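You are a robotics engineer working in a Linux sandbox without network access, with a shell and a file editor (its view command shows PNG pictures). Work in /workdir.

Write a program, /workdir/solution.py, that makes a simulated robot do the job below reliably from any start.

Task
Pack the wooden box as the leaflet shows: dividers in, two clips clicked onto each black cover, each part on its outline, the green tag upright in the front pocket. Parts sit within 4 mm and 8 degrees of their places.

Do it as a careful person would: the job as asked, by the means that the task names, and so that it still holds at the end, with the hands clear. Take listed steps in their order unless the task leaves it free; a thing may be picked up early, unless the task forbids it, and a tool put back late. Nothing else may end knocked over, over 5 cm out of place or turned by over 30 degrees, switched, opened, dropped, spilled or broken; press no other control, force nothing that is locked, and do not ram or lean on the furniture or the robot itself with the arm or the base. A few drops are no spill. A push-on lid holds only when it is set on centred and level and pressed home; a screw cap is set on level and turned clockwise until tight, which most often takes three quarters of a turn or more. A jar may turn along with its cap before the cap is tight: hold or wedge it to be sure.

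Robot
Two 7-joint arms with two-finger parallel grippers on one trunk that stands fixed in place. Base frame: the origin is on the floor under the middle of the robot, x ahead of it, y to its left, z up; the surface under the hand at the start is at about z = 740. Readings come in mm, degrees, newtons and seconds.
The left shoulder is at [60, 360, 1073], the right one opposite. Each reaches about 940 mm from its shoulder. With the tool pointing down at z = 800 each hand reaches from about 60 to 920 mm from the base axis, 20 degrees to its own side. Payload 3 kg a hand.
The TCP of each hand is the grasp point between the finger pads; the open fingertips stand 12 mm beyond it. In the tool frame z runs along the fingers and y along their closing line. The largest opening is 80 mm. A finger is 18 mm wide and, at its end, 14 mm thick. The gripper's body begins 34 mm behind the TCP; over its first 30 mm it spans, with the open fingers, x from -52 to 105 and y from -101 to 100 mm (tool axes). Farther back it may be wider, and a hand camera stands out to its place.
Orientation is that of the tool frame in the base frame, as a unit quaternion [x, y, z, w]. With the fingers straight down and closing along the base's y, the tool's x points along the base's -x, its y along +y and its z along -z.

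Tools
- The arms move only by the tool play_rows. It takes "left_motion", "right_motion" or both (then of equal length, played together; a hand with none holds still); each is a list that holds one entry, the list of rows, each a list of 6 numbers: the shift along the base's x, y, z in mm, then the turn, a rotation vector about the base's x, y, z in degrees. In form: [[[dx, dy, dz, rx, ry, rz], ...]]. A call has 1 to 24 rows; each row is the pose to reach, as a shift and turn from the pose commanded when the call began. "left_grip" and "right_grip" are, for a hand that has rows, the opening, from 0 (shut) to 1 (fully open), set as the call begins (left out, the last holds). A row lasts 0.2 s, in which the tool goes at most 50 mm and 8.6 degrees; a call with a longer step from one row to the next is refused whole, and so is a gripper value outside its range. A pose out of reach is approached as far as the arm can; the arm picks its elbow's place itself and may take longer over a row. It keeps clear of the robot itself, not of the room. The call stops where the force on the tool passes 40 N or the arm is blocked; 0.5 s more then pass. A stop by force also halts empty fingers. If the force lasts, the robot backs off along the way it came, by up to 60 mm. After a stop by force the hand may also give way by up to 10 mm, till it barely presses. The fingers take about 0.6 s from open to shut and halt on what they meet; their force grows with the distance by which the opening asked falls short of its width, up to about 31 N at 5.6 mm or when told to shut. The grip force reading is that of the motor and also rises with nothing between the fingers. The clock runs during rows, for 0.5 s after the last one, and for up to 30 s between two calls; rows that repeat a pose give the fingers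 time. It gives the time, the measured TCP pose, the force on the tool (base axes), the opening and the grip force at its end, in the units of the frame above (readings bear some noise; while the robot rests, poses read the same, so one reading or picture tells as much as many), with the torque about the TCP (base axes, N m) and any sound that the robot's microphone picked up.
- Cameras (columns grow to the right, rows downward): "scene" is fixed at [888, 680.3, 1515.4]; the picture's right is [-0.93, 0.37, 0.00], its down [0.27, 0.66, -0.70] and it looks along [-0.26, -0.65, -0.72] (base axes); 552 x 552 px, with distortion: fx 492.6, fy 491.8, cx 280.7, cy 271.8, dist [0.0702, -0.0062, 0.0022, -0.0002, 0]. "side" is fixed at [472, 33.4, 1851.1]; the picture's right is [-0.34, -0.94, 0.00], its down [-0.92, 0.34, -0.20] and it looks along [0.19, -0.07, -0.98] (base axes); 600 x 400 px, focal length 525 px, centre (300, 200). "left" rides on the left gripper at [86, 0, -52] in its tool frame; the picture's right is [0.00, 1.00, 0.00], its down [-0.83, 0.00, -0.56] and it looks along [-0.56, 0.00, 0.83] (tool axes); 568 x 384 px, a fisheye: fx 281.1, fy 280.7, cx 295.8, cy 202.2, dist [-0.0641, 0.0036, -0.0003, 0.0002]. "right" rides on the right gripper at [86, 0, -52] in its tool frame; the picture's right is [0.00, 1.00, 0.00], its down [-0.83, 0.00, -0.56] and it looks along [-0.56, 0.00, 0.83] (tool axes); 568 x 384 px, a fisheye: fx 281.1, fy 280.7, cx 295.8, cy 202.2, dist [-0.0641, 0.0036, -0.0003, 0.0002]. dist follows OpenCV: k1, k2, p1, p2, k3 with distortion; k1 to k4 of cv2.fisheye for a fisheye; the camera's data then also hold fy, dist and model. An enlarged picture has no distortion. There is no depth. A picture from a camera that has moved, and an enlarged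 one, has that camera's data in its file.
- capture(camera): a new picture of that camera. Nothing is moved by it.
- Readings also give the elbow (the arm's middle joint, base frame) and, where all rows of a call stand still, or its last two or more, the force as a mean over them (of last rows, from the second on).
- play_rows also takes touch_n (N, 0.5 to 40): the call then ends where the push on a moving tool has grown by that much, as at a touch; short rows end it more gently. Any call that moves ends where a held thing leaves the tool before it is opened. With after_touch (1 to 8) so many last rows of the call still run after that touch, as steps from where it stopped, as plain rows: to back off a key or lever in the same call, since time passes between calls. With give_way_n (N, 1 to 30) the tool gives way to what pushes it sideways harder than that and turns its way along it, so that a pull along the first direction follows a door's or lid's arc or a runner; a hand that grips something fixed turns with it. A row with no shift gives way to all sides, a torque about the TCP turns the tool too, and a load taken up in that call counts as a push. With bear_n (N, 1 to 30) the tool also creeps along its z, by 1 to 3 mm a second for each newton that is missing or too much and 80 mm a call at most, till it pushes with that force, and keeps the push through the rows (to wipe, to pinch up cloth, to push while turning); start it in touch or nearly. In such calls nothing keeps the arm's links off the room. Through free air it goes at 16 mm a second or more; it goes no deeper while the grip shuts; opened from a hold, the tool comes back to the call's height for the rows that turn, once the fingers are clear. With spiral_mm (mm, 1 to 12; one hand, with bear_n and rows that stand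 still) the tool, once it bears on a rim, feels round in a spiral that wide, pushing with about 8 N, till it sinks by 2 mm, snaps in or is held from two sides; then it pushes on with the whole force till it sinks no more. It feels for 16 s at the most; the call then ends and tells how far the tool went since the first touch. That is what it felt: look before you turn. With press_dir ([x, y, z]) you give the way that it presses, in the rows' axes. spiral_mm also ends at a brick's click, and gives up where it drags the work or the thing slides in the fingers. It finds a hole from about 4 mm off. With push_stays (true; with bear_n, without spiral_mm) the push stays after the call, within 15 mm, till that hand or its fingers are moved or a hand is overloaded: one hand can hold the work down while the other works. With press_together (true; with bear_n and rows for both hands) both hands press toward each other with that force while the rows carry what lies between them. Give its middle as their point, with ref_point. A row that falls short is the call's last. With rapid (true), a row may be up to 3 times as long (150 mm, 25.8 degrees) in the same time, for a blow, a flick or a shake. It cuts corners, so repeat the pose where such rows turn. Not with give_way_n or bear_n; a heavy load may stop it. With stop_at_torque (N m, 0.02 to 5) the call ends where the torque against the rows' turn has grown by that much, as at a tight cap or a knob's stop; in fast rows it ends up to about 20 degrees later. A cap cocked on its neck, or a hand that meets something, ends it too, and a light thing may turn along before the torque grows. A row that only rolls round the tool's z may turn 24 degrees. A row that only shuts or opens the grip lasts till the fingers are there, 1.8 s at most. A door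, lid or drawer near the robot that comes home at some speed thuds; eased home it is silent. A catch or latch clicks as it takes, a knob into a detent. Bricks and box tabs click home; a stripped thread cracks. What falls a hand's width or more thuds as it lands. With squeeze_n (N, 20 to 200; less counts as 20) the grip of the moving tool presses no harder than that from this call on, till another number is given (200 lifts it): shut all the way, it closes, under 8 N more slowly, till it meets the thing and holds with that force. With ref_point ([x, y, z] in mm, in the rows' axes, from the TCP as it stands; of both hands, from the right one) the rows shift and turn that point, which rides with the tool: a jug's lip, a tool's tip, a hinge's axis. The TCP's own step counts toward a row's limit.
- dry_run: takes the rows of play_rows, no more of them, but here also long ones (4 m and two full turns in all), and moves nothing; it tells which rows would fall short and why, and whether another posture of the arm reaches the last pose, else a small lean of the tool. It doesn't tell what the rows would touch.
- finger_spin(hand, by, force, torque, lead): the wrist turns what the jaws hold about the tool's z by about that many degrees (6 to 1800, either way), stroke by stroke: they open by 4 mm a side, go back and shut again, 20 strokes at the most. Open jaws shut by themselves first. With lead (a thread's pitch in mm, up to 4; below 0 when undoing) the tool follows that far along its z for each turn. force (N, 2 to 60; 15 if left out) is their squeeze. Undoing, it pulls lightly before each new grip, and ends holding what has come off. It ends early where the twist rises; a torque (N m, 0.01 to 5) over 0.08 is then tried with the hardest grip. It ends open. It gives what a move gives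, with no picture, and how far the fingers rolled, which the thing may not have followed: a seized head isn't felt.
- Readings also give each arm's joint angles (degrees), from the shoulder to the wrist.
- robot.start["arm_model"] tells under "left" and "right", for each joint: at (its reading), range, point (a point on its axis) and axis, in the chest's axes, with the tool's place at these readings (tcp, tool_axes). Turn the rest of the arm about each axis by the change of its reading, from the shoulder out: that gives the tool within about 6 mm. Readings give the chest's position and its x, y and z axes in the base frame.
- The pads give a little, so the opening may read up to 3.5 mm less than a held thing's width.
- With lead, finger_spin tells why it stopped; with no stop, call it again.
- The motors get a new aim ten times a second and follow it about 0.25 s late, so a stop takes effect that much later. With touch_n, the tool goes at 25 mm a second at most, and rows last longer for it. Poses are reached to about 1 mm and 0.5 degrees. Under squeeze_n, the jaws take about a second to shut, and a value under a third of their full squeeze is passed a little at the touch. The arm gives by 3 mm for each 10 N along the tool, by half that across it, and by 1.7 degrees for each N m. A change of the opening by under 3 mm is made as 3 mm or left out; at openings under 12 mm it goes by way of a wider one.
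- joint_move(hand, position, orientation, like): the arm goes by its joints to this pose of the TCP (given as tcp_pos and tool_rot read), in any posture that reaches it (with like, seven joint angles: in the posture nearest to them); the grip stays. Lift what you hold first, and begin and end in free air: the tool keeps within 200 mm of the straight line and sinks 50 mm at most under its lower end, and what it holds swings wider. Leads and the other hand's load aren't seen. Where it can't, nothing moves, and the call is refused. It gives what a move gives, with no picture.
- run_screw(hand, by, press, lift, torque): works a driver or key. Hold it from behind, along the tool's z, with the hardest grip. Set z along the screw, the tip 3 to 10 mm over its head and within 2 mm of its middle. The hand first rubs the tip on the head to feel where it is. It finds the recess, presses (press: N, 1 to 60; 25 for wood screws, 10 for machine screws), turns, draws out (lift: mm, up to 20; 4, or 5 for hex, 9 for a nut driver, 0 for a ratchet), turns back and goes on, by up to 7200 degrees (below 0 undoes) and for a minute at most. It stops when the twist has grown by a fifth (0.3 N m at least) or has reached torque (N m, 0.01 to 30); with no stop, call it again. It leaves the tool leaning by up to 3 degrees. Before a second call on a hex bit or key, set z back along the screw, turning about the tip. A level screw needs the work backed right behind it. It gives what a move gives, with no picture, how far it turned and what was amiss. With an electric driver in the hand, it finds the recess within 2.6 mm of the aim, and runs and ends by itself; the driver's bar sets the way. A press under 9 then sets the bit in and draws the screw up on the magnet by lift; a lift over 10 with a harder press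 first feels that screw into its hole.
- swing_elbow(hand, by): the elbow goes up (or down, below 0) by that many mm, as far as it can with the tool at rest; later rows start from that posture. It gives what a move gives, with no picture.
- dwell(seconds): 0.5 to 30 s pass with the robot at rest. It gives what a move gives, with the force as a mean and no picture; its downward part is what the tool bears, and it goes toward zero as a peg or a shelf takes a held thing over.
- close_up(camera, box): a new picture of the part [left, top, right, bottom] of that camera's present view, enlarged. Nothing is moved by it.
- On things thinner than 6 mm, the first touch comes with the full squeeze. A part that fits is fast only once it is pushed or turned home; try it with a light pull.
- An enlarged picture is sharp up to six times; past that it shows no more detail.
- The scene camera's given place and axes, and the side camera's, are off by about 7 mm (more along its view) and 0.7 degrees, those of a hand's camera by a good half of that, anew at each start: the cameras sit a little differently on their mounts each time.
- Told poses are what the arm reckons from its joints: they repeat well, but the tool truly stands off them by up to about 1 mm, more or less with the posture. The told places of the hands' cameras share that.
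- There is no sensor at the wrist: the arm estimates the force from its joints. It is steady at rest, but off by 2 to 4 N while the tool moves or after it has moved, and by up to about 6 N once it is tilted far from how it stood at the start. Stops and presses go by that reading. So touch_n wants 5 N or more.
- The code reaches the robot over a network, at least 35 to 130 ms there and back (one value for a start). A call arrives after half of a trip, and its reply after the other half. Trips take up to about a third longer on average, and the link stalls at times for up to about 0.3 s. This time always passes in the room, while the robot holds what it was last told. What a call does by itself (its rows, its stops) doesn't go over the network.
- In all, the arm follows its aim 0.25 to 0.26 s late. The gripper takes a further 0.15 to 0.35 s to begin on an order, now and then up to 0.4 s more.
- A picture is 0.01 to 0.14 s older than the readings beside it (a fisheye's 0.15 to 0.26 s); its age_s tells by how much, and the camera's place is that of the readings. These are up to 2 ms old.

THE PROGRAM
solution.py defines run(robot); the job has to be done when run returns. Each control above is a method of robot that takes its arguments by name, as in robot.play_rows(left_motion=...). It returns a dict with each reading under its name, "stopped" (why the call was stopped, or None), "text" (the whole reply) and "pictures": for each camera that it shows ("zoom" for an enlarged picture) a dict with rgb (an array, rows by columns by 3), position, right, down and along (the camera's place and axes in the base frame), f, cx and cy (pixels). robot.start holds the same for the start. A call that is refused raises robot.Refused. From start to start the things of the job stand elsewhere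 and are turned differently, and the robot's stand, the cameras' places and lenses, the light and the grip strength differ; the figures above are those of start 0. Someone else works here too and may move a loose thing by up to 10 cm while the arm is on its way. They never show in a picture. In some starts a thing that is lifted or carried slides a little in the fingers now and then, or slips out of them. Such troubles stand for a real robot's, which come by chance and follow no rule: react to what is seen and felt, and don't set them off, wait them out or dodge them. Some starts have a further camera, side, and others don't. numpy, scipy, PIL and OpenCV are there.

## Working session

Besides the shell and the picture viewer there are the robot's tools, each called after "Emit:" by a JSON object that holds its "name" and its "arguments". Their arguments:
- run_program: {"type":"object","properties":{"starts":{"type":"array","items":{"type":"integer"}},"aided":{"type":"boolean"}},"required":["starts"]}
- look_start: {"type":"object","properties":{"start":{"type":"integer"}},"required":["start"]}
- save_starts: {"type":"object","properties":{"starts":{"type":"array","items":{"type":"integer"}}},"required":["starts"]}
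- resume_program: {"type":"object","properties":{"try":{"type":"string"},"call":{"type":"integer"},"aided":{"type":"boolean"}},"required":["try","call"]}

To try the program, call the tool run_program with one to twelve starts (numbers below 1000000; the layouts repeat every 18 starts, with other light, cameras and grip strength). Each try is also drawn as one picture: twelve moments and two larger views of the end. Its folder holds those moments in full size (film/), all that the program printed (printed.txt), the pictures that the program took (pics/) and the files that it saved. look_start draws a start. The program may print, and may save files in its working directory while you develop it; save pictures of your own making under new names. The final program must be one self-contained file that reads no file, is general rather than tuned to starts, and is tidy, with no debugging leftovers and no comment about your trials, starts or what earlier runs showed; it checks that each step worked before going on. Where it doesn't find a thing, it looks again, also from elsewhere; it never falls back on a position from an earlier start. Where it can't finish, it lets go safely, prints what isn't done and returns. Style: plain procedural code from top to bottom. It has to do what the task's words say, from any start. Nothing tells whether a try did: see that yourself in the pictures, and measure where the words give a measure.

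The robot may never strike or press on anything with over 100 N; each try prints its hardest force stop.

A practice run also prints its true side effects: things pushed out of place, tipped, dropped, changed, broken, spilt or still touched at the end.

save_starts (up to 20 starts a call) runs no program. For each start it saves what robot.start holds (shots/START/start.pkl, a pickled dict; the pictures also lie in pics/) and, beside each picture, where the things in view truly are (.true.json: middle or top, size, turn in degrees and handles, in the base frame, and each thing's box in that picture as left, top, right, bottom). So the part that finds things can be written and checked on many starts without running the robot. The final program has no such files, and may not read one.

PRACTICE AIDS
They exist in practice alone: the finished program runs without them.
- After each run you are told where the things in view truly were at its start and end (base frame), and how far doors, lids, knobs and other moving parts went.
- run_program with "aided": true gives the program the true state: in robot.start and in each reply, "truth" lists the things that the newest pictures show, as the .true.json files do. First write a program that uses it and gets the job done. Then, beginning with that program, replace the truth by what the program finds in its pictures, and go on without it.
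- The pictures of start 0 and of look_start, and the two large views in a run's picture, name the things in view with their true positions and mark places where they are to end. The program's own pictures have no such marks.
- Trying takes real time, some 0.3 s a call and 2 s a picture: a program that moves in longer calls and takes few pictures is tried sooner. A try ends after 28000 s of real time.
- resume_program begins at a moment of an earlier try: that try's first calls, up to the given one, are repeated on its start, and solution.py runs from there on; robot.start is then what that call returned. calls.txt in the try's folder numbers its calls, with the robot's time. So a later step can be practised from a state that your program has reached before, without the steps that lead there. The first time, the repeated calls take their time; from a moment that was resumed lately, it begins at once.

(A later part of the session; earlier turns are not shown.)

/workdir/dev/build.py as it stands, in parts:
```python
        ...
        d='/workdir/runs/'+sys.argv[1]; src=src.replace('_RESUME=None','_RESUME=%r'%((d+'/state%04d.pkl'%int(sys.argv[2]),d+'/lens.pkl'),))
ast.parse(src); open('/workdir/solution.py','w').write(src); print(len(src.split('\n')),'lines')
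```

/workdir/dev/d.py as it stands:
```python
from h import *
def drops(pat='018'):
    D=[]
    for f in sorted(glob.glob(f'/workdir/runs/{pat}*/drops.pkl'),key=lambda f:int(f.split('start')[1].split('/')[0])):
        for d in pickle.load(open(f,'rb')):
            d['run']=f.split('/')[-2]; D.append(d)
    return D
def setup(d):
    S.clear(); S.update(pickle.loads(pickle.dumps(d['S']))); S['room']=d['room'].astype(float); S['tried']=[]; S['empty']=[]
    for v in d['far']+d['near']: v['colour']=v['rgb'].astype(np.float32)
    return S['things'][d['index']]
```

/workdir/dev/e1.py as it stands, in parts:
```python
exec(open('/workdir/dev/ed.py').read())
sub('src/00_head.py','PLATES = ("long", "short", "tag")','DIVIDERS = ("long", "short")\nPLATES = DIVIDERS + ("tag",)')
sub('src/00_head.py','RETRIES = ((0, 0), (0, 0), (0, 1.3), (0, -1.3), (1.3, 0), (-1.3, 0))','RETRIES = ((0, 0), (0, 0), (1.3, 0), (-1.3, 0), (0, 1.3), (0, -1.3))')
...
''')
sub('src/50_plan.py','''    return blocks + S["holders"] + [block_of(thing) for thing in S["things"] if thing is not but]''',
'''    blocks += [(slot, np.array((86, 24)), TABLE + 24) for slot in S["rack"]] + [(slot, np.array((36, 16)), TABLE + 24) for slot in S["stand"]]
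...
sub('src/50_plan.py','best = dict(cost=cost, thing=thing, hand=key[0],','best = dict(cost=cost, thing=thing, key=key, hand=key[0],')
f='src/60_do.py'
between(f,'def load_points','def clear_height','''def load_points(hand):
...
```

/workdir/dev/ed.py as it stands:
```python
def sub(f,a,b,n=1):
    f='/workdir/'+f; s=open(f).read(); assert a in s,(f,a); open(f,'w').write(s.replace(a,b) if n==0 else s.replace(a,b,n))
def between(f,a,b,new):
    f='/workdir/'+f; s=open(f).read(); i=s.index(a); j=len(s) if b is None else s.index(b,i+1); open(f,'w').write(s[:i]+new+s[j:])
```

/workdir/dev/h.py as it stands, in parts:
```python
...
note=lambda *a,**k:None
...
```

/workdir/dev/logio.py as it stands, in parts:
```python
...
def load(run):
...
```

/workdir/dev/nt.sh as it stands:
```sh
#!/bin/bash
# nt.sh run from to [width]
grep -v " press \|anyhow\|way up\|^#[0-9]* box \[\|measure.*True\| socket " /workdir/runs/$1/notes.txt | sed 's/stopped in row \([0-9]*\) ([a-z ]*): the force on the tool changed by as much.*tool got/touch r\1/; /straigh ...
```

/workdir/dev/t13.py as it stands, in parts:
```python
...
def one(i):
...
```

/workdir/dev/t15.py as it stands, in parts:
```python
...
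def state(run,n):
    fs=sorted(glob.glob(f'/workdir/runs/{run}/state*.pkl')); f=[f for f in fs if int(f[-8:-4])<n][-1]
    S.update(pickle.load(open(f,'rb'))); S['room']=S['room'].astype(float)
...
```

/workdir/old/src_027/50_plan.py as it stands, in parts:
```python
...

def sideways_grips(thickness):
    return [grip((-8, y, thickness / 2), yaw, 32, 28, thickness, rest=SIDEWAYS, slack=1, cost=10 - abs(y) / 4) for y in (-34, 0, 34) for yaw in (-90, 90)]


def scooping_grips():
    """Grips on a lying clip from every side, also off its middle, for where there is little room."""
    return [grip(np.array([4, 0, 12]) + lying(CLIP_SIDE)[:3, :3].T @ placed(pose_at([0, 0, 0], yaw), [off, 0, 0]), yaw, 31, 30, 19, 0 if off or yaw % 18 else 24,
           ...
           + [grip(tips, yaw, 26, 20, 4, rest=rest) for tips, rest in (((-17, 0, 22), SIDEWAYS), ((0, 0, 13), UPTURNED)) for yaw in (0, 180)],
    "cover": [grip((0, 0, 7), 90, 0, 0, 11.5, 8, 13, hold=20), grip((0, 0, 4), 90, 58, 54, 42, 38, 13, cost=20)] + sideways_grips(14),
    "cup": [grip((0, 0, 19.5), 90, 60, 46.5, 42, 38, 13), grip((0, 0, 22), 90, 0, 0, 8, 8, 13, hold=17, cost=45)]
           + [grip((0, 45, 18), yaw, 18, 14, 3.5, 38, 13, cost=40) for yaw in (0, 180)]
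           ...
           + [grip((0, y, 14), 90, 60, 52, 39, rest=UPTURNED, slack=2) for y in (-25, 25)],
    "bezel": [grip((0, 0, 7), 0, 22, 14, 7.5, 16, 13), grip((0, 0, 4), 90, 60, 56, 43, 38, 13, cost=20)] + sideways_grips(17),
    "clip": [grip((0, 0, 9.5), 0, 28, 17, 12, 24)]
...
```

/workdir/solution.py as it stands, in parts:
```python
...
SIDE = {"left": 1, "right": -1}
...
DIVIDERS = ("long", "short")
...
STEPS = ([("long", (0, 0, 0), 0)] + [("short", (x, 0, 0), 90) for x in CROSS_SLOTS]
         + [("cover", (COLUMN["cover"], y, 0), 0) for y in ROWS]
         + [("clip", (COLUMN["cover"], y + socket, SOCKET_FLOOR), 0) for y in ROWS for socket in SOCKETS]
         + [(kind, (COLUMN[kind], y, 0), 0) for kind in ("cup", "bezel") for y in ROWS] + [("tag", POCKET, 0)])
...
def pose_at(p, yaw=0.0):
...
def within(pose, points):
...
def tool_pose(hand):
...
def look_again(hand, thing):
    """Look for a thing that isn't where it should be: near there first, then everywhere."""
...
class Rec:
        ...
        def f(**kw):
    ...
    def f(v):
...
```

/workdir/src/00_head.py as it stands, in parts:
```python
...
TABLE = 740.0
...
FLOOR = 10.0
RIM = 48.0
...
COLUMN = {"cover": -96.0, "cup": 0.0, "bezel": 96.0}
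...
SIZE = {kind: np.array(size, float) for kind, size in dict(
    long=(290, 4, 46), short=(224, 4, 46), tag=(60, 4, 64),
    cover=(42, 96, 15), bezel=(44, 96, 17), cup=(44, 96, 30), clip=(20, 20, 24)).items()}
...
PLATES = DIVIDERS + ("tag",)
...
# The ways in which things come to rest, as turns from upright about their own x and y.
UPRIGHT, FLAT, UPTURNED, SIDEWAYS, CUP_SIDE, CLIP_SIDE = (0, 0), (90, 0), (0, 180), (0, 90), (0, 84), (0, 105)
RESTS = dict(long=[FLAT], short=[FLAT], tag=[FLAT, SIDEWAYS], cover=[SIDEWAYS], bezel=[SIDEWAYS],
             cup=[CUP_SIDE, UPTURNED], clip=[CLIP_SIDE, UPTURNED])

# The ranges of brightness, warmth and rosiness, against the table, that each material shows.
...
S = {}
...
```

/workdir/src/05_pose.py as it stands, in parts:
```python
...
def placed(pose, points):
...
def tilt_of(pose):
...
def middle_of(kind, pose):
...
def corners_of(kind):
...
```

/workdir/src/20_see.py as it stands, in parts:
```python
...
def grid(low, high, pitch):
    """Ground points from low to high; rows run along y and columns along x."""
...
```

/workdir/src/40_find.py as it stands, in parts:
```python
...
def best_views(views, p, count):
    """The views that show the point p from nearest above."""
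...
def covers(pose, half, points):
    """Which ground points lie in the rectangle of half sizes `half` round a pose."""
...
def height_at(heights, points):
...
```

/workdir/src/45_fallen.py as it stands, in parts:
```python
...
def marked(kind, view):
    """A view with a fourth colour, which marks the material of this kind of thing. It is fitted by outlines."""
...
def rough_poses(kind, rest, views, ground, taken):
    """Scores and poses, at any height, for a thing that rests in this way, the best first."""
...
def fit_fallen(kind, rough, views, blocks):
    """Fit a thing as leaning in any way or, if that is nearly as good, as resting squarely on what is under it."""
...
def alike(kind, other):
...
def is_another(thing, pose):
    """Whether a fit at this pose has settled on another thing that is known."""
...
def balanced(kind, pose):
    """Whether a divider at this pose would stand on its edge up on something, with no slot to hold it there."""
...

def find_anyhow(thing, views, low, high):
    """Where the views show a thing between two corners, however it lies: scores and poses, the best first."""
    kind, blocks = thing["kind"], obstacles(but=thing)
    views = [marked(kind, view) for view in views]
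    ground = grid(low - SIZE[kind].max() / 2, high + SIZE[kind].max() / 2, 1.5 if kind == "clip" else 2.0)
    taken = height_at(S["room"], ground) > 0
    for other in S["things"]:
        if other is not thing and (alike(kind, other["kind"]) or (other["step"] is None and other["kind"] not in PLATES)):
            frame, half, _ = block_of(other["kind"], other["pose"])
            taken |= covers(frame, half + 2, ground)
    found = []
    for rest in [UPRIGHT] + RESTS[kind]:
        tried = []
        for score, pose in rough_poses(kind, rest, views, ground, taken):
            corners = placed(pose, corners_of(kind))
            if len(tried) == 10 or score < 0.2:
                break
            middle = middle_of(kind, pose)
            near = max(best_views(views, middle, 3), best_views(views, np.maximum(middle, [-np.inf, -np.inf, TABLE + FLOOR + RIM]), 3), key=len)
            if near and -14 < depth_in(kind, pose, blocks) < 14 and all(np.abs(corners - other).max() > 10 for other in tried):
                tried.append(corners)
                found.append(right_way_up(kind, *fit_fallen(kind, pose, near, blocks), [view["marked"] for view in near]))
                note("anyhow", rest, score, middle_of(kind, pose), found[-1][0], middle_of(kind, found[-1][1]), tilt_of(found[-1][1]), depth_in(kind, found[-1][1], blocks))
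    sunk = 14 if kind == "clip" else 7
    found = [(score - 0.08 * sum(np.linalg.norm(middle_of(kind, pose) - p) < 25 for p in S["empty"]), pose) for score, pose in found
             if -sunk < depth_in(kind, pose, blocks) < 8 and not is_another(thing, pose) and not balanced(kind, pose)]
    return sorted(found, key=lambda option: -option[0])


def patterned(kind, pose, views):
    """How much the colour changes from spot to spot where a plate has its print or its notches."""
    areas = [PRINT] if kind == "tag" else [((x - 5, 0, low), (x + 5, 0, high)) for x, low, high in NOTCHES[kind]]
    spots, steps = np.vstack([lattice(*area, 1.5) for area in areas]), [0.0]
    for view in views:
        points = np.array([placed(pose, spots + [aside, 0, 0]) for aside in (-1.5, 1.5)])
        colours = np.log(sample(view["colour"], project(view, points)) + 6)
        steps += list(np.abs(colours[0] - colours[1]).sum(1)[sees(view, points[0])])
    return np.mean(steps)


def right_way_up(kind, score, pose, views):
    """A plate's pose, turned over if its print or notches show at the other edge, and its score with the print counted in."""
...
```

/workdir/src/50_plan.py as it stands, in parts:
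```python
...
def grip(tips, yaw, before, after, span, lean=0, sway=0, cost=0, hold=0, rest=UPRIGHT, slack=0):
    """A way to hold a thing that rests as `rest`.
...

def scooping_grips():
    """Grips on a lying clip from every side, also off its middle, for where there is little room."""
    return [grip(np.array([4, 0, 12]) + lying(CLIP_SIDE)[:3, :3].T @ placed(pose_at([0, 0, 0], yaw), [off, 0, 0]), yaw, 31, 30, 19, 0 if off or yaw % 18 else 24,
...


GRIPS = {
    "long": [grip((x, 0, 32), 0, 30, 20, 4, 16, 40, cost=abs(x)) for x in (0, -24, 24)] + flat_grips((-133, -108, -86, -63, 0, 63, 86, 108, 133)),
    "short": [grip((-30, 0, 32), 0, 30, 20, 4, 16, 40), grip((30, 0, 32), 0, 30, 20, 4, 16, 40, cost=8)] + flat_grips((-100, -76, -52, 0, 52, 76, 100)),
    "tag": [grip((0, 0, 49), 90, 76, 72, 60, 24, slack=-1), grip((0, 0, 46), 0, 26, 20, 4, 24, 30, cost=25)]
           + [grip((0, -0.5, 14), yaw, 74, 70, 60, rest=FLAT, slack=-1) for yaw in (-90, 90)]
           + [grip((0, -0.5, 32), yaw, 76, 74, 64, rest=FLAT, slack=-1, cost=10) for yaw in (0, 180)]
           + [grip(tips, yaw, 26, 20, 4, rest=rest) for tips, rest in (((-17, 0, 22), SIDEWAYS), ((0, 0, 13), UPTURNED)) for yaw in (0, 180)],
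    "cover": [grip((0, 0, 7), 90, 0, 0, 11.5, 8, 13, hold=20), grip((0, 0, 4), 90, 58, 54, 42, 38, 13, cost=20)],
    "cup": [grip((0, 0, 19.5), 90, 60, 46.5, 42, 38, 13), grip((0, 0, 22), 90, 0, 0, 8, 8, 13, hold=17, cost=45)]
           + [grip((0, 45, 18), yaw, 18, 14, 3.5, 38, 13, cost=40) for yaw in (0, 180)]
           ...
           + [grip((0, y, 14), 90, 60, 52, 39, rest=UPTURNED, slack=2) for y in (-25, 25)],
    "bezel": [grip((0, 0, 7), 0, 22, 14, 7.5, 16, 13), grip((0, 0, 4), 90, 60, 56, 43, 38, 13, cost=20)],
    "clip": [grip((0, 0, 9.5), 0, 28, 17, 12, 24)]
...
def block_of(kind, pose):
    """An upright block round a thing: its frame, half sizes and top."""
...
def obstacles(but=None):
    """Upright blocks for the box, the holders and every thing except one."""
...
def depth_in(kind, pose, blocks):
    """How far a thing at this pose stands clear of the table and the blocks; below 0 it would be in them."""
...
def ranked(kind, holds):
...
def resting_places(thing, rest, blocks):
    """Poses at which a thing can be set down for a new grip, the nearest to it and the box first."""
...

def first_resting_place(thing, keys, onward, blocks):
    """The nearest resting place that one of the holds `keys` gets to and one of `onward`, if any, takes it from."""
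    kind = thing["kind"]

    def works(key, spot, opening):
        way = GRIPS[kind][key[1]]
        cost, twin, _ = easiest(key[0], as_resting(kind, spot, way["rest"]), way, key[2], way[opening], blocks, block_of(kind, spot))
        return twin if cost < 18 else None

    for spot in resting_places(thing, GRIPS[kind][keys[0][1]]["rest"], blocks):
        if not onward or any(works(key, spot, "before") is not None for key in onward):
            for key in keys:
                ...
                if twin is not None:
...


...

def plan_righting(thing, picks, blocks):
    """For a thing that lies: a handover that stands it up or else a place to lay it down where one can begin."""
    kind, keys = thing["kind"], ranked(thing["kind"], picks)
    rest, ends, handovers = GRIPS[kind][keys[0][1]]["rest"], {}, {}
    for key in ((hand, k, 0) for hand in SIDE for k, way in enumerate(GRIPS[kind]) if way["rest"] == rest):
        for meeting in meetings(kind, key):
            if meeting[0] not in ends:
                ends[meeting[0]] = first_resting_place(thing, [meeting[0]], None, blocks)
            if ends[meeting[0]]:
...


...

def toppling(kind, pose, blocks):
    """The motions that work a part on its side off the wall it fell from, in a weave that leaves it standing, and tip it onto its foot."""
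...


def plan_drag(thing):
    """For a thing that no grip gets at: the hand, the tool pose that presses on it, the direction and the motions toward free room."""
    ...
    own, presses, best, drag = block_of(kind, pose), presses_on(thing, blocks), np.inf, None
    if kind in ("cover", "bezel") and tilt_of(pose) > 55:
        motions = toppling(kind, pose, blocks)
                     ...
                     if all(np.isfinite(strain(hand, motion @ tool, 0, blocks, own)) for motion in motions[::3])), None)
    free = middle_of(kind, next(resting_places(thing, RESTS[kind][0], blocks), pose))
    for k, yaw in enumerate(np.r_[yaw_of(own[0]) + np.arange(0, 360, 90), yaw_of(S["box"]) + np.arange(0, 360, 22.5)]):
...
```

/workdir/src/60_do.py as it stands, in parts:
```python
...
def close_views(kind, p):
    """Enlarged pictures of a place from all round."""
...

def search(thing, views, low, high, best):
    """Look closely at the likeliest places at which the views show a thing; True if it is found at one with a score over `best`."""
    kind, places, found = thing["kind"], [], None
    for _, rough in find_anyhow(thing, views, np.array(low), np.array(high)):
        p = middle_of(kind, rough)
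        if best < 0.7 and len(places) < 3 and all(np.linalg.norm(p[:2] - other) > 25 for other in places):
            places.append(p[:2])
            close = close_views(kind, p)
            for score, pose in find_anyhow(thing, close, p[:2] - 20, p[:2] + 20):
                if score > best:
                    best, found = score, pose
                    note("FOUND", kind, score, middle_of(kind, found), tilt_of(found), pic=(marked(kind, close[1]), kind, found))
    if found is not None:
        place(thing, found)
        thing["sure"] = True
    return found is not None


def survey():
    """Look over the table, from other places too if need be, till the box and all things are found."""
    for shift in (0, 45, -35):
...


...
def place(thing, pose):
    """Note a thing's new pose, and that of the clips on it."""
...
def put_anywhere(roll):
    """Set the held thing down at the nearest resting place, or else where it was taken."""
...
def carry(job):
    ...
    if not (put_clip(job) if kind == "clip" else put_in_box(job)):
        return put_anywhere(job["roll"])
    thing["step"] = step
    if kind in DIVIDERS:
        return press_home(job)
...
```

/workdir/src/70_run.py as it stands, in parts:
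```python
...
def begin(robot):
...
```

```bash
cd /workdir && python - <<'EOF'
import sys; sys.path.insert(0,'dev')
from ed import *
sub('src/00_head.py','''UPRIGHT, FLAT, UPTURNED, SIDEWAYS, CUP_SIDE, CLIP_SIDE = (0, 0), (90, 0), (0, 180), (0, 90), (0, 84), (0, 105)
RESTS = dict(long=[FLAT], short=[FLAT], tag=[FLAT, SIDEWAYS], cover=[SIDEWAYS], bezel=[SIDEWAYS],
''','''UPRIGHT, FLAT, UPTURNED, SIDEWAYS, CUP_SIDE, CLIP_SIDE = (0, 0), (90, 0), (0, 180), (0, 90), (0, 84), (0, 105)
LEANING, TIPPING = (28, 0), (0, 60)
RESTS = dict(long=[FLAT], short=[FLAT], tag=[FLAT, SIDEWAYS], cover=[SIDEWAYS], bezel=[SIDEWAYS, LEANING],
''')
between('src/45_fallen.py','def find_anyhow','def patterned','''def taken_ground(thing, rest, ground):
    """Where other things would pass for this one. One that leans may lie on a packed thing of another kind."""
    kind, taken = thing["kind"], height_at(S["room"], ground) > 0
    for other in S["things"]:
        similar = kind == other["kind"] if rest == LEANING else alike(kind, other["kind"])
        if other is not thing and (similar or (other["step"] is None and other["kind"] not in PLATES)):
            frame, half, _ = block_of(other["kind"], other["pose"])
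            taken |= covers(frame, half + 2, ground)
    return taken


def find_anyhow(thing, views, low, high):
    """Where the views show a thing between two corners, however it lies: scores and poses, the best first."""
    kind, blocks, found = thing["kind"], obstacles(but=thing), []
    views = [marked(kind, view) for view in views]
    ground = grid(low - SIZE[kind].max() / 2, high + SIZE[kind].max() / 2, 1.5 if kind == "clip" else 2.0)
    for rest in [UPRIGHT] + RESTS[kind]:
        tried = []
        for score, pose in rough_poses(kind, rest, views, ground, taken_ground(thing, rest, ground)):
            corners = placed(pose, corners_of(kind))
            if len(tried) == 10 or score < 0.2:
                break
            middle = middle_of(kind, pose)
            near = max(best_views(views, middle, 3), best_views(views, np.maximum(middle, [-np.inf, -np.inf, TABLE + FLOOR + RIM]), 3), key=len)
            if near and -14 < depth_in(kind, pose, blocks) < 14 and all(np.abs(corners - other).max() > 10 for other in tried):
                tried.append(corners)
                found.append(right_way_up(kind, *fit_fallen(kind, pose, near, blocks), [view["marked"] for view in near]))
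                note("anyhow", rest, score, middle_of(kind, pose), found[-1][0], middle_of(kind, found[-1][1]), tilt_of(found[-1][1]), depth_in(kind, found[-1][1], blocks))
    sunk = 14 if kind == "clip" else 7
    found = [(score - 0.08 * sum(np.linalg.norm(middle_of(kind, pose) - p) < 25 for p in S["empty"]), pose) for score, pose in found
             if -sunk < depth_in(kind, pose, blocks) < 8 and not is_another(thing, pose) and not balanced(kind, pose)]
    return sorted(found, key=lambda option: -option[0])


''')
between('src/60_do.py','def search','def survey','''def search(thing, views, low, high, best):
    """Look closely where the views show a thing and where it last was; True if it is found with a score over `best`."""
    kind, places, found = thing["kind"], [], None
    likely = [pose for _, pose in find_anyhow(thing, views, np.array(low), np.array(high))]
    for rough in likely[:1] + [thing["pose"]] + likely[1:]:
        p = np.minimum(middle_of(kind, rough), [np.inf, np.inf, TABLE + FLOOR + RIM])
        if best < 0.7 and len(places) < 4 and all(np.linalg.norm(p[:2] - other) > 25 for other in places):
            places.append(p[:2])
            close = close_views(kind, p)
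            for score, pose in find_anyhow(thing, close, p[:2] - 20, p[:2] + 20):
                if score > best:
                    best, found = score, pose
                    note("FOUND", kind, score, middle_of(kind, found), tilt_of(found), pic=(marked(kind, close[1]), kind, found))
    if found is not None:
        place(thing, found)
        thing["sure"] = True
    return found is not None


''')
sub('src/60_do.py','''        return put_anywhere(job["roll"])
    thing["step"] = step
''','''        stands = put_anywhere(job["roll"])
        if S["attempts"][step] <= 3:
            return stands
        survey()
        return True
    thing["step"] = step
''')
# planner
between('src/50_plan.py','def toppling','def plan_drag','')
between('src/50_plan.py','''    if kind in ("cover", "bezel") and tilt_of(pose) > 55:''','''    free = middle_of(kind, next(''','')
sub('src/50_plan.py','''def scooping_grips():''','''def sideways_grips(thickness):
    """Grips on a part that stands on its side. They open wide, to leave it room to tip over."""
    return [grip((-6, 0, thickness / 2), yaw, thickness + 10, 64, thickness, rest=SIDEWAYS, slack=1) for yaw in (-90, 90)]


def scooping_grips():''')
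sub('src/50_plan.py','''38, 13, cost=20)],
    "cup"''','''38, 13, cost=20)] + sideways_grips(14),
    "cup"''')
sub('src/50_plan.py','''43, 38, 13, cost=20)],''','''43, 38, 13, cost=20)] + sideways_grips(17),''')
sub('src/50_plan.py','''def first_resting_place(thing, keys, onward, blocks):
    """The nearest resting place that one of the holds `keys` gets to and one of `onward`, if any, takes it from."""
    kind = thing["kind"]
''','''def first_resting_place(thing, keys, onward, blocks, tipping=False):
    """The nearest resting place that one of the holds `keys` gets to and one of `onward`, if any, takes it from."""
    kind = thing["kind"]
''')
sub('src/50_plan.py','''return twin if cost < 18 else None''','''return twin if cost < (40 if tipping else 18) else None''')
sub('src/50_plan.py','''resting_places(thing, GRIPS[kind][keys[0][1]]["rest"], blocks):''','''resting_places(thing, TIPPING if tipping else GRIPS[kind][keys[0][1]]["rest"], blocks):''')
between('src/50_plan.py','def plan_righting','''    for key in ((hand, k, 0)''','''def plan_righting(thing, picks, blocks):
    """For a thing that lies: a place to tip it onto its foot, a handover that stands it up or a place where one can begin."""
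    kind, keys = thing["kind"], ranked(thing["kind"], picks)
    rest, ends, handovers = GRIPS[kind][keys[0][1]]["rest"], {}, {}
    if kind in COLUMN and rest == SIDEWAYS:
        tip = first_resting_place(thing, keys, None, blocks, tipping=True)
        return [dict(key=tip[0], end=tip[1], onward=60)] if tip else []
''')
EOF
cd dev; python t13.py "[10,98,99,110]" <(python -c "
import pickle,sys
R=pickle.load(open('/tmp/res_029.pkl','rb')); R[10]=pickle.load(open('/tmp/res_near.pkl','rb'))[10]; pickle.dump(R,sys.stdout.buffer)")
```

```text
10 cover tilt 28 z 781 box [  1. -47.]: | drag R [95. -0.  0.] [-5. -4.  0.] | L g2 p0 r0 aside(554,-174) c103 | R g3 p0 r0 aside(554,-174) c78 | R g3 p0 r0 aside(554,-174) c78 | R g3 p0 r0 aside(554,-174) c78 15s
98 cover tilt 90 z 771 box [-10.  51.]: | R g2 p0 r0 aside(605,-279) c67 | R g2 p0 r0 aside(605,-279) c78 | R g2 p0 r0 aside(605,-279) c78 | R g2 p0 r0 aside(605,-279) c78 | R g2 p0 r0 aside(605,-279) c78 1s
99 cover tilt 90 z 761 box [199. -58.]: | R g3 p0 r0 aside(674,-312) c75 | R g3 p0 r0 aside(674,-312) c78 | R g3 p0 r0 aside(674,-312) c78 | R g3 p0 r0 aside(674,-312) c78 | R g3 p0 r0 aside(674,-312) c78 1s
110 bezel tilt 90 z 772 box [106.  51.]: | R g3 p0 r0 aside(520,-71) c75 | R g3 p0 r0 aside(520,-71) c77 | R g3 p0 r0 aside(520,-71) c77 | R g3 p0 r0 aside(520,-71) c77 | R g3 p0 r0 aside(520,-71) c77 1s
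0 direct
```

```bash
cd /workdir && cat > dev/x9.py <<'EOF'

_CAP=500; _DROP=None
def steps_left():
    return [s for s in range(len(STEPS)) if STEPS[s][0] in _KINDS+DIVIDERS and all(t['step']!=s for t in S['things'])]
_search=search
def search(thing,views,low,high,best):
    r=_search(thing,views,low,high,best); k=thing['kind']
    T=[t for t in S['robot'].truth or [] if k in t['name']]
    if T:
        p=middle_of(k,thing['pose']); t=min(T,key=lambda t:np.linalg.norm(p-t['centre']))
        note('  truth',r,k,np.array(t['centre']),'err',p-t['centre'],'tilt',t['tilt'],tilt_of(thing['pose']),'box',within(S['box'],p))
    return r
_work=work
def work():
    global _KINDS
    d=_pickle.load(open(_RESUME[1].replace('lens','drops'),'rb'))[_DROP]
    S.update(d['S']); S['read']=S['robot'].start; S['aim']={h:tool_pose(h) for h in SIDE}; S['load']=None
    cur=S['things'][d['index']]; _KINDS=(cur['kind'],); cur['pose']=pose_at(d['p'])
    S['things']=[t for t in S['things'] if t['kind'] not in('clip','tag')]+[t for t in S['things'] if t['kind'] in('clip','tag')]
    for t in [cur]+[t for t in S['things'] if t is not cur and t['step'] is None and t['kind'] in('cover','bezel') and (t['pose'][2,3]>TABLE+1 or tilt_of(t['pose'])>5)]:
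        if any(t is u for u in S['things']): look_again(d['hand'],t)
    _work()
EOF
cat > dev/rs.py <<'EOF'
# rs.py index : build a resume of drop <index> of the 029 set
from d import *
import os,re
D=drops('018')+drops('029'); i=int(sys.argv[1]); d=D[i]; run=d['run']; j=[k for k,x in enumerate(D) if x['run']==run].index(i)
call=d['near'][-1]['n']; st=max(int(f[-8:-4]) for f in glob.glob(f'/workdir/runs/{run}/state*.pkl') if int(f[-8:-4])<call)
os.system(f'cd /workdir; python dev/build.py exp dev/x9.py {run} {st}')
s=open('/workdir/solution.py').read().replace('_DROP=None',f'_DROP={j}'); open('/workdir/solution.py','w').write(s+(open(sys.argv[2]).read() if len(sys.argv)>2 else '')); print(run,call,d['kind'],d['t']['tilt'])
EOF
cd dev; python rs.py 99
```

```text
2200 lines
029_start8 251 cover 90
```

Emit:
{"name": "resume_program", "arguments": {"try": "029_start8", "call": 251, "aided": true}}

```text
start 8: the program ran to its end; ended at 2049 s after 500 calls; force stops 0; side effects: none; picture: runs/030_start8/film.png
truly, at the start (base frame, mm): wooden set box middle [640.0, -80.0, 769.0], turned -16.0 degrees; long divider middle [695.0, 130.0, 769.0], turned 0.0 degrees; short divider middle [695.0, 220.0, 769.0], turned 0.0 degrees; short divider middle [695.0, 175.0, 769.0], turned 0.0 degrees; black trim cover middle [604.0, -335.0, 747.0], turned -87.0 degrees; grey pull cup middle [436.0, -345.0, 755.0], turned 32.0 degrees; silver switch bezel middle [769.0, -572.0, 748.0], turned -97.0 degrees; black trim cover middle [810.0, -311.0, 747.0], turned -99.0 degrees; grey pull cup middle [534.0, -543.0, 755.0], turned 148.0 degrees; silver switch bezel middle [898.0, -493.0, 748.0], turned 65.0 degrees; green lot tag middle [785.0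, 305.0, 778.0], turned -90.0 degrees; white cover clip middle [463.0, 253.0, 752.0], turned -104.0 degrees; white cover clip middle [555.0, 321.0, 752.0], turned -81.0 degrees; white cover clip middle [574.0, 268.0, 752.0], turned -15.0 degrees; white cover clip middle [851.0, 198.0, 752.0], turned -114.0 degrees; blue stock tote middle [670.0, -700.0, 777.0], turned -90.0 degrees
truly, at the end (base frame, mm): wooden set box middle [640.0, -80.0, 769.0], turned -16.0 degrees; long divider middle [642.0, -75.0, 773.0], turned -16.0 degrees; short divider middle [596.0, -62.0, 773.0], turned -106.0 degrees; short divider middle [689.0, -88.0, 773.0], turned -106.0 degrees; black trim cover middle [534.0, -102.0, 757.0], turned -16.0 degrees; grey pull cup middle [436.0, -345.0, 755.0], turned 32.0 degrees; silver switch bezel middle [769.0, -572.0, 748.0], turned -97.0 degrees; black trim cover middle [680.0, -315.0, 747.0], turned 180.0 degrees; grey pull cup middle [534.0, -543.0, 755.0], turned 148.0 degrees; silver switch bezel middle [898.0, -493.0, 748.0], turned 65.0 degrees; green lot tag middle [785.0, 305.0, 778.0], turned -90.0 degrees; white cover clip middle [463.0, 253.0, 752.0], turned -104.0 degrees; white cover clip middle [555.0, 321.0, 752.0], turned -81.0 degrees; white cover clip middle [574.0, 268.0, 752.0], turned -15.0 degrees; white cover clip middle [851.0, 198.0, 752.0], turned -114.0 degrees; blue stock tote middle [670.0, 500.0, 777.0], turned -90.0 degrees
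call cap
```

```bash
cd /workdir; dev/nj.sh 030_start8 | cut -c1-150 | grep -v "^#[0-9]* box" | head -60; grep -h "FOUND" runs/030_start8/notes.txt | head -20
```

```text
#27   truth True cover [816.0 -187.0 761.0] err [-0.7 -0.3 0.0] tilt 90 90.00 box [197.8 -58.4 11.0]
#65   truth True cover [646.0 -24.0 771.0] err [0.9 -1.8 0.0] tilt 90 90.00 box [-9.0 49.4 21.0]
#65 cover R g3 p0 r0 (639,-23)->(594,-272) aside c66
#101   truth True cover [599.0 -273.0 747.0] err [-0.2 0.3 0.5] tilt 0 0.00 box [14.3 -200.8 -2.5]
#101 cover R g0 p0 r0 (598,-272)->(534,-101) box c8
#126 cover R g2 p0 r0 (822,-190)->(686,-316) aside c75
#173   truth True cover [684.0 -316.0 747.0] err [0.3 0.5 0.5] tilt 180 0.00 box [108.5 -217.8 -2.5]
#173 cover R g0 p0 r0 (684,-315)->(565,4) box c8
#176 measure cover [1.1 -0.2 -0.1] 0.32 1.00 False
#180 take cover right 8.00 0.00 -0.80
#220 cover R g0 p0 r0 (685,-315)->(565,4) box c8
#223 measure cover [-1.8 -0.2 0.9] 0.30 1.00 False
#227 take cover right 8.00 0.00 1.00
#257   truth True cover [685.0 -316.0 747.0] err [-0.1 -0.5 0.5] tilt 180 0.00 box [109.5 -218.8 -2.5]
#257 cover R g0 p0 r0 (684,-316)->(565,4) box c58
#260 measure cover [-1.3 -0.6 0.1] 0.30 1.00 False
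#264 take cover right 7.80 0.00 0.30
#283 cover R g1 p0 r0 (686,-315)->(680,-315) aside c68
#289 measure cover [-1.5 -0.6 -0.5] 0.32 1.00 False
#296 in hand cover [0.0 -1.0 0.1 0.4 0.1 0.3] 0.16 0.29 4.13
#302 cover R g1 p0 r0 (680,-315)->(680,-315) aside c68
#305 measure cover [-1.5 -0.2 -0.3] 0.32 1.00 False
#322   truth True cover [680.0 -316.0 747.0] err [0.3 0.2 0.5] tilt 180 0.00 box [104.9 -219.2 -2.5]
#322 cover R g0 p0 r0 (680,-315)->(565,4) box c108
#325 measure cover [-1.9 -0.2 0.1] 0.32 1.00 False
#329 take cover right 8.00 0.00 0.90
#368 cover R g1 p0 r0 (679,-316)->(680,-315) aside c119
#371 measure cover [-1.4 0.1 -0.1] 0.24 1.00 False
#378 in hand cover [0.1 -0.9 0.0 -0.0 0.0 0.2] 0.26 0.34 3.68
#387 cover R g0 p0 r0 (680,-315)->(565,4) box c158
#390 measure cover [-1.3 -0.2 -0.3] 0.30 1.00 False
#418   truth True cover [680.0 -316.0 747.0] err [-0.9 0.1 0.5] tilt 180 0.00 box [103.9 -219.9 -2.5]
#418 cover R g1 p0 r0 (679,-315)->(680,-315) aside c168
#421 measure cover [-0.4 -0.2 -0.1] 0.32 1.00 False
#428 in hand cover [0.1 -0.9 0.1 -0.0 0.0 -0.1] 0.25 0.33 3.81
#437 cover R g0 p0 r0 (680,-315)->(565,4) box c208
#440 measure cover [-1.4 -0.0 0.1] 0.32 1.00 False
#468 cover R g1 p0 r0 (681,-315)->(680,-315) aside c218
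#478 in hand cover [0.1 -1.1 0.2 0.5 0.0 0.3] 0.18 0.30 4.21
#487 cover R g0 p0 r0 (680,-315)->(565,4) box c258
#490 measure cover [1.3 0.1 -0.4] 0.32 1.00 False
#17 FOUND cover 0.62 [815.3 -187.3 761.0] 90.00
#54 FOUND cover 0.57 [646.9 -25.8 771.0] 90.00
#101 FOUND cover 0.91 [598.8 -272.7 747.5] 0.00
#163 FOUND cover 0.65 [684.6 -315.7 746.8] 3.46
#173 FOUND cover 0.68 [684.3 -315.5 747.5] 0.00
#199 FOUND cover 0.65 [685.1 -315.8 746.9] 4.47
#210 FOUND cover 0.68 [685.6 -315.8 747.5] 0.00
#246 FOUND cover 0.70 [685.0 -315.7 747.5] 0.00
#257 FOUND cover 0.70 [684.9 -316.5 747.5] 0.00
#283 FOUND cover 0.71 [686.2 -315.1 747.5] 0.00
#322 FOUND cover 0.67 [680.3 -315.8 747.5] 0.00
#348 FOUND cover 0.68 [678.2 -316.1 747.5] 0.00
#358 FOUND cover 0.68 [679.1 -316.1 746.9] 0.91
#407 FOUND cover 0.69 [679.1 -315.9 747.5] 0.00
#457 FOUND cover 0.68 [680.0 -315.6 747.3] 3.98
#468 FOUND cover 0.69 [681.0 -315.7 747.5] 0.00
```

```bash
cd /workdir; ls; ls old dev; wc -l src/*.py; ls runs | tail -20
```

```text
dev
old
pics
runs
shots
solution.py
src
start0
dev:
an.sh
arms.py
ba.py
base.py
build.py
cal.pkl
chk.py
d.py
devtail.py
e1.py
ed.py
el.py
el2.py
exp_head.py
geo.py
h.py
lay.py
lg.py
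logio.py
m.png
m2.png
mont.py
nj.sh
nt.sh
rec.py
rs.py
rul.py
t.py
t1.py
t10.py
t11.py
t12.py
t13.py
t14.py
t15.py
t16.py
t2.py
t20.py
t21.py
t22.py
t23.py
t24.py
t25.py
t26.py
t27.py
t28.py
t29.py
t3.py
t4.py
t5.py
t6.py
t7.py
t8.py
t9.py
top.py
x1.py
x2.py
x3.py
x4.py
x5.py
x6.py
x7.py
x8.py
x9.py

old:
sol_016.py
sol_022.py
src_015
src_016
src_019
src_021
src_022
src_024
src_026
src_027
    89 src/00_head.py
   101 src/05_pose.py
   124 src/10_arm.py
   109 src/20_see.py
   211 src/30_fit.py
   226 src/40_find.py
   151 src/45_fallen.py
   363 src/50_plan.py
   684 src/60_do.py
    54 src/70_run.py
  2112 total
027_start163
027_start164
027_start165
027_start166
027_start167
028_start0
028_start1
028_start2
028_start3
028_start4
028_start5
029_start10
029_start11
029_start12
029_start13
029_start6
029_start7
029_start8
029_start9
030_start8
```

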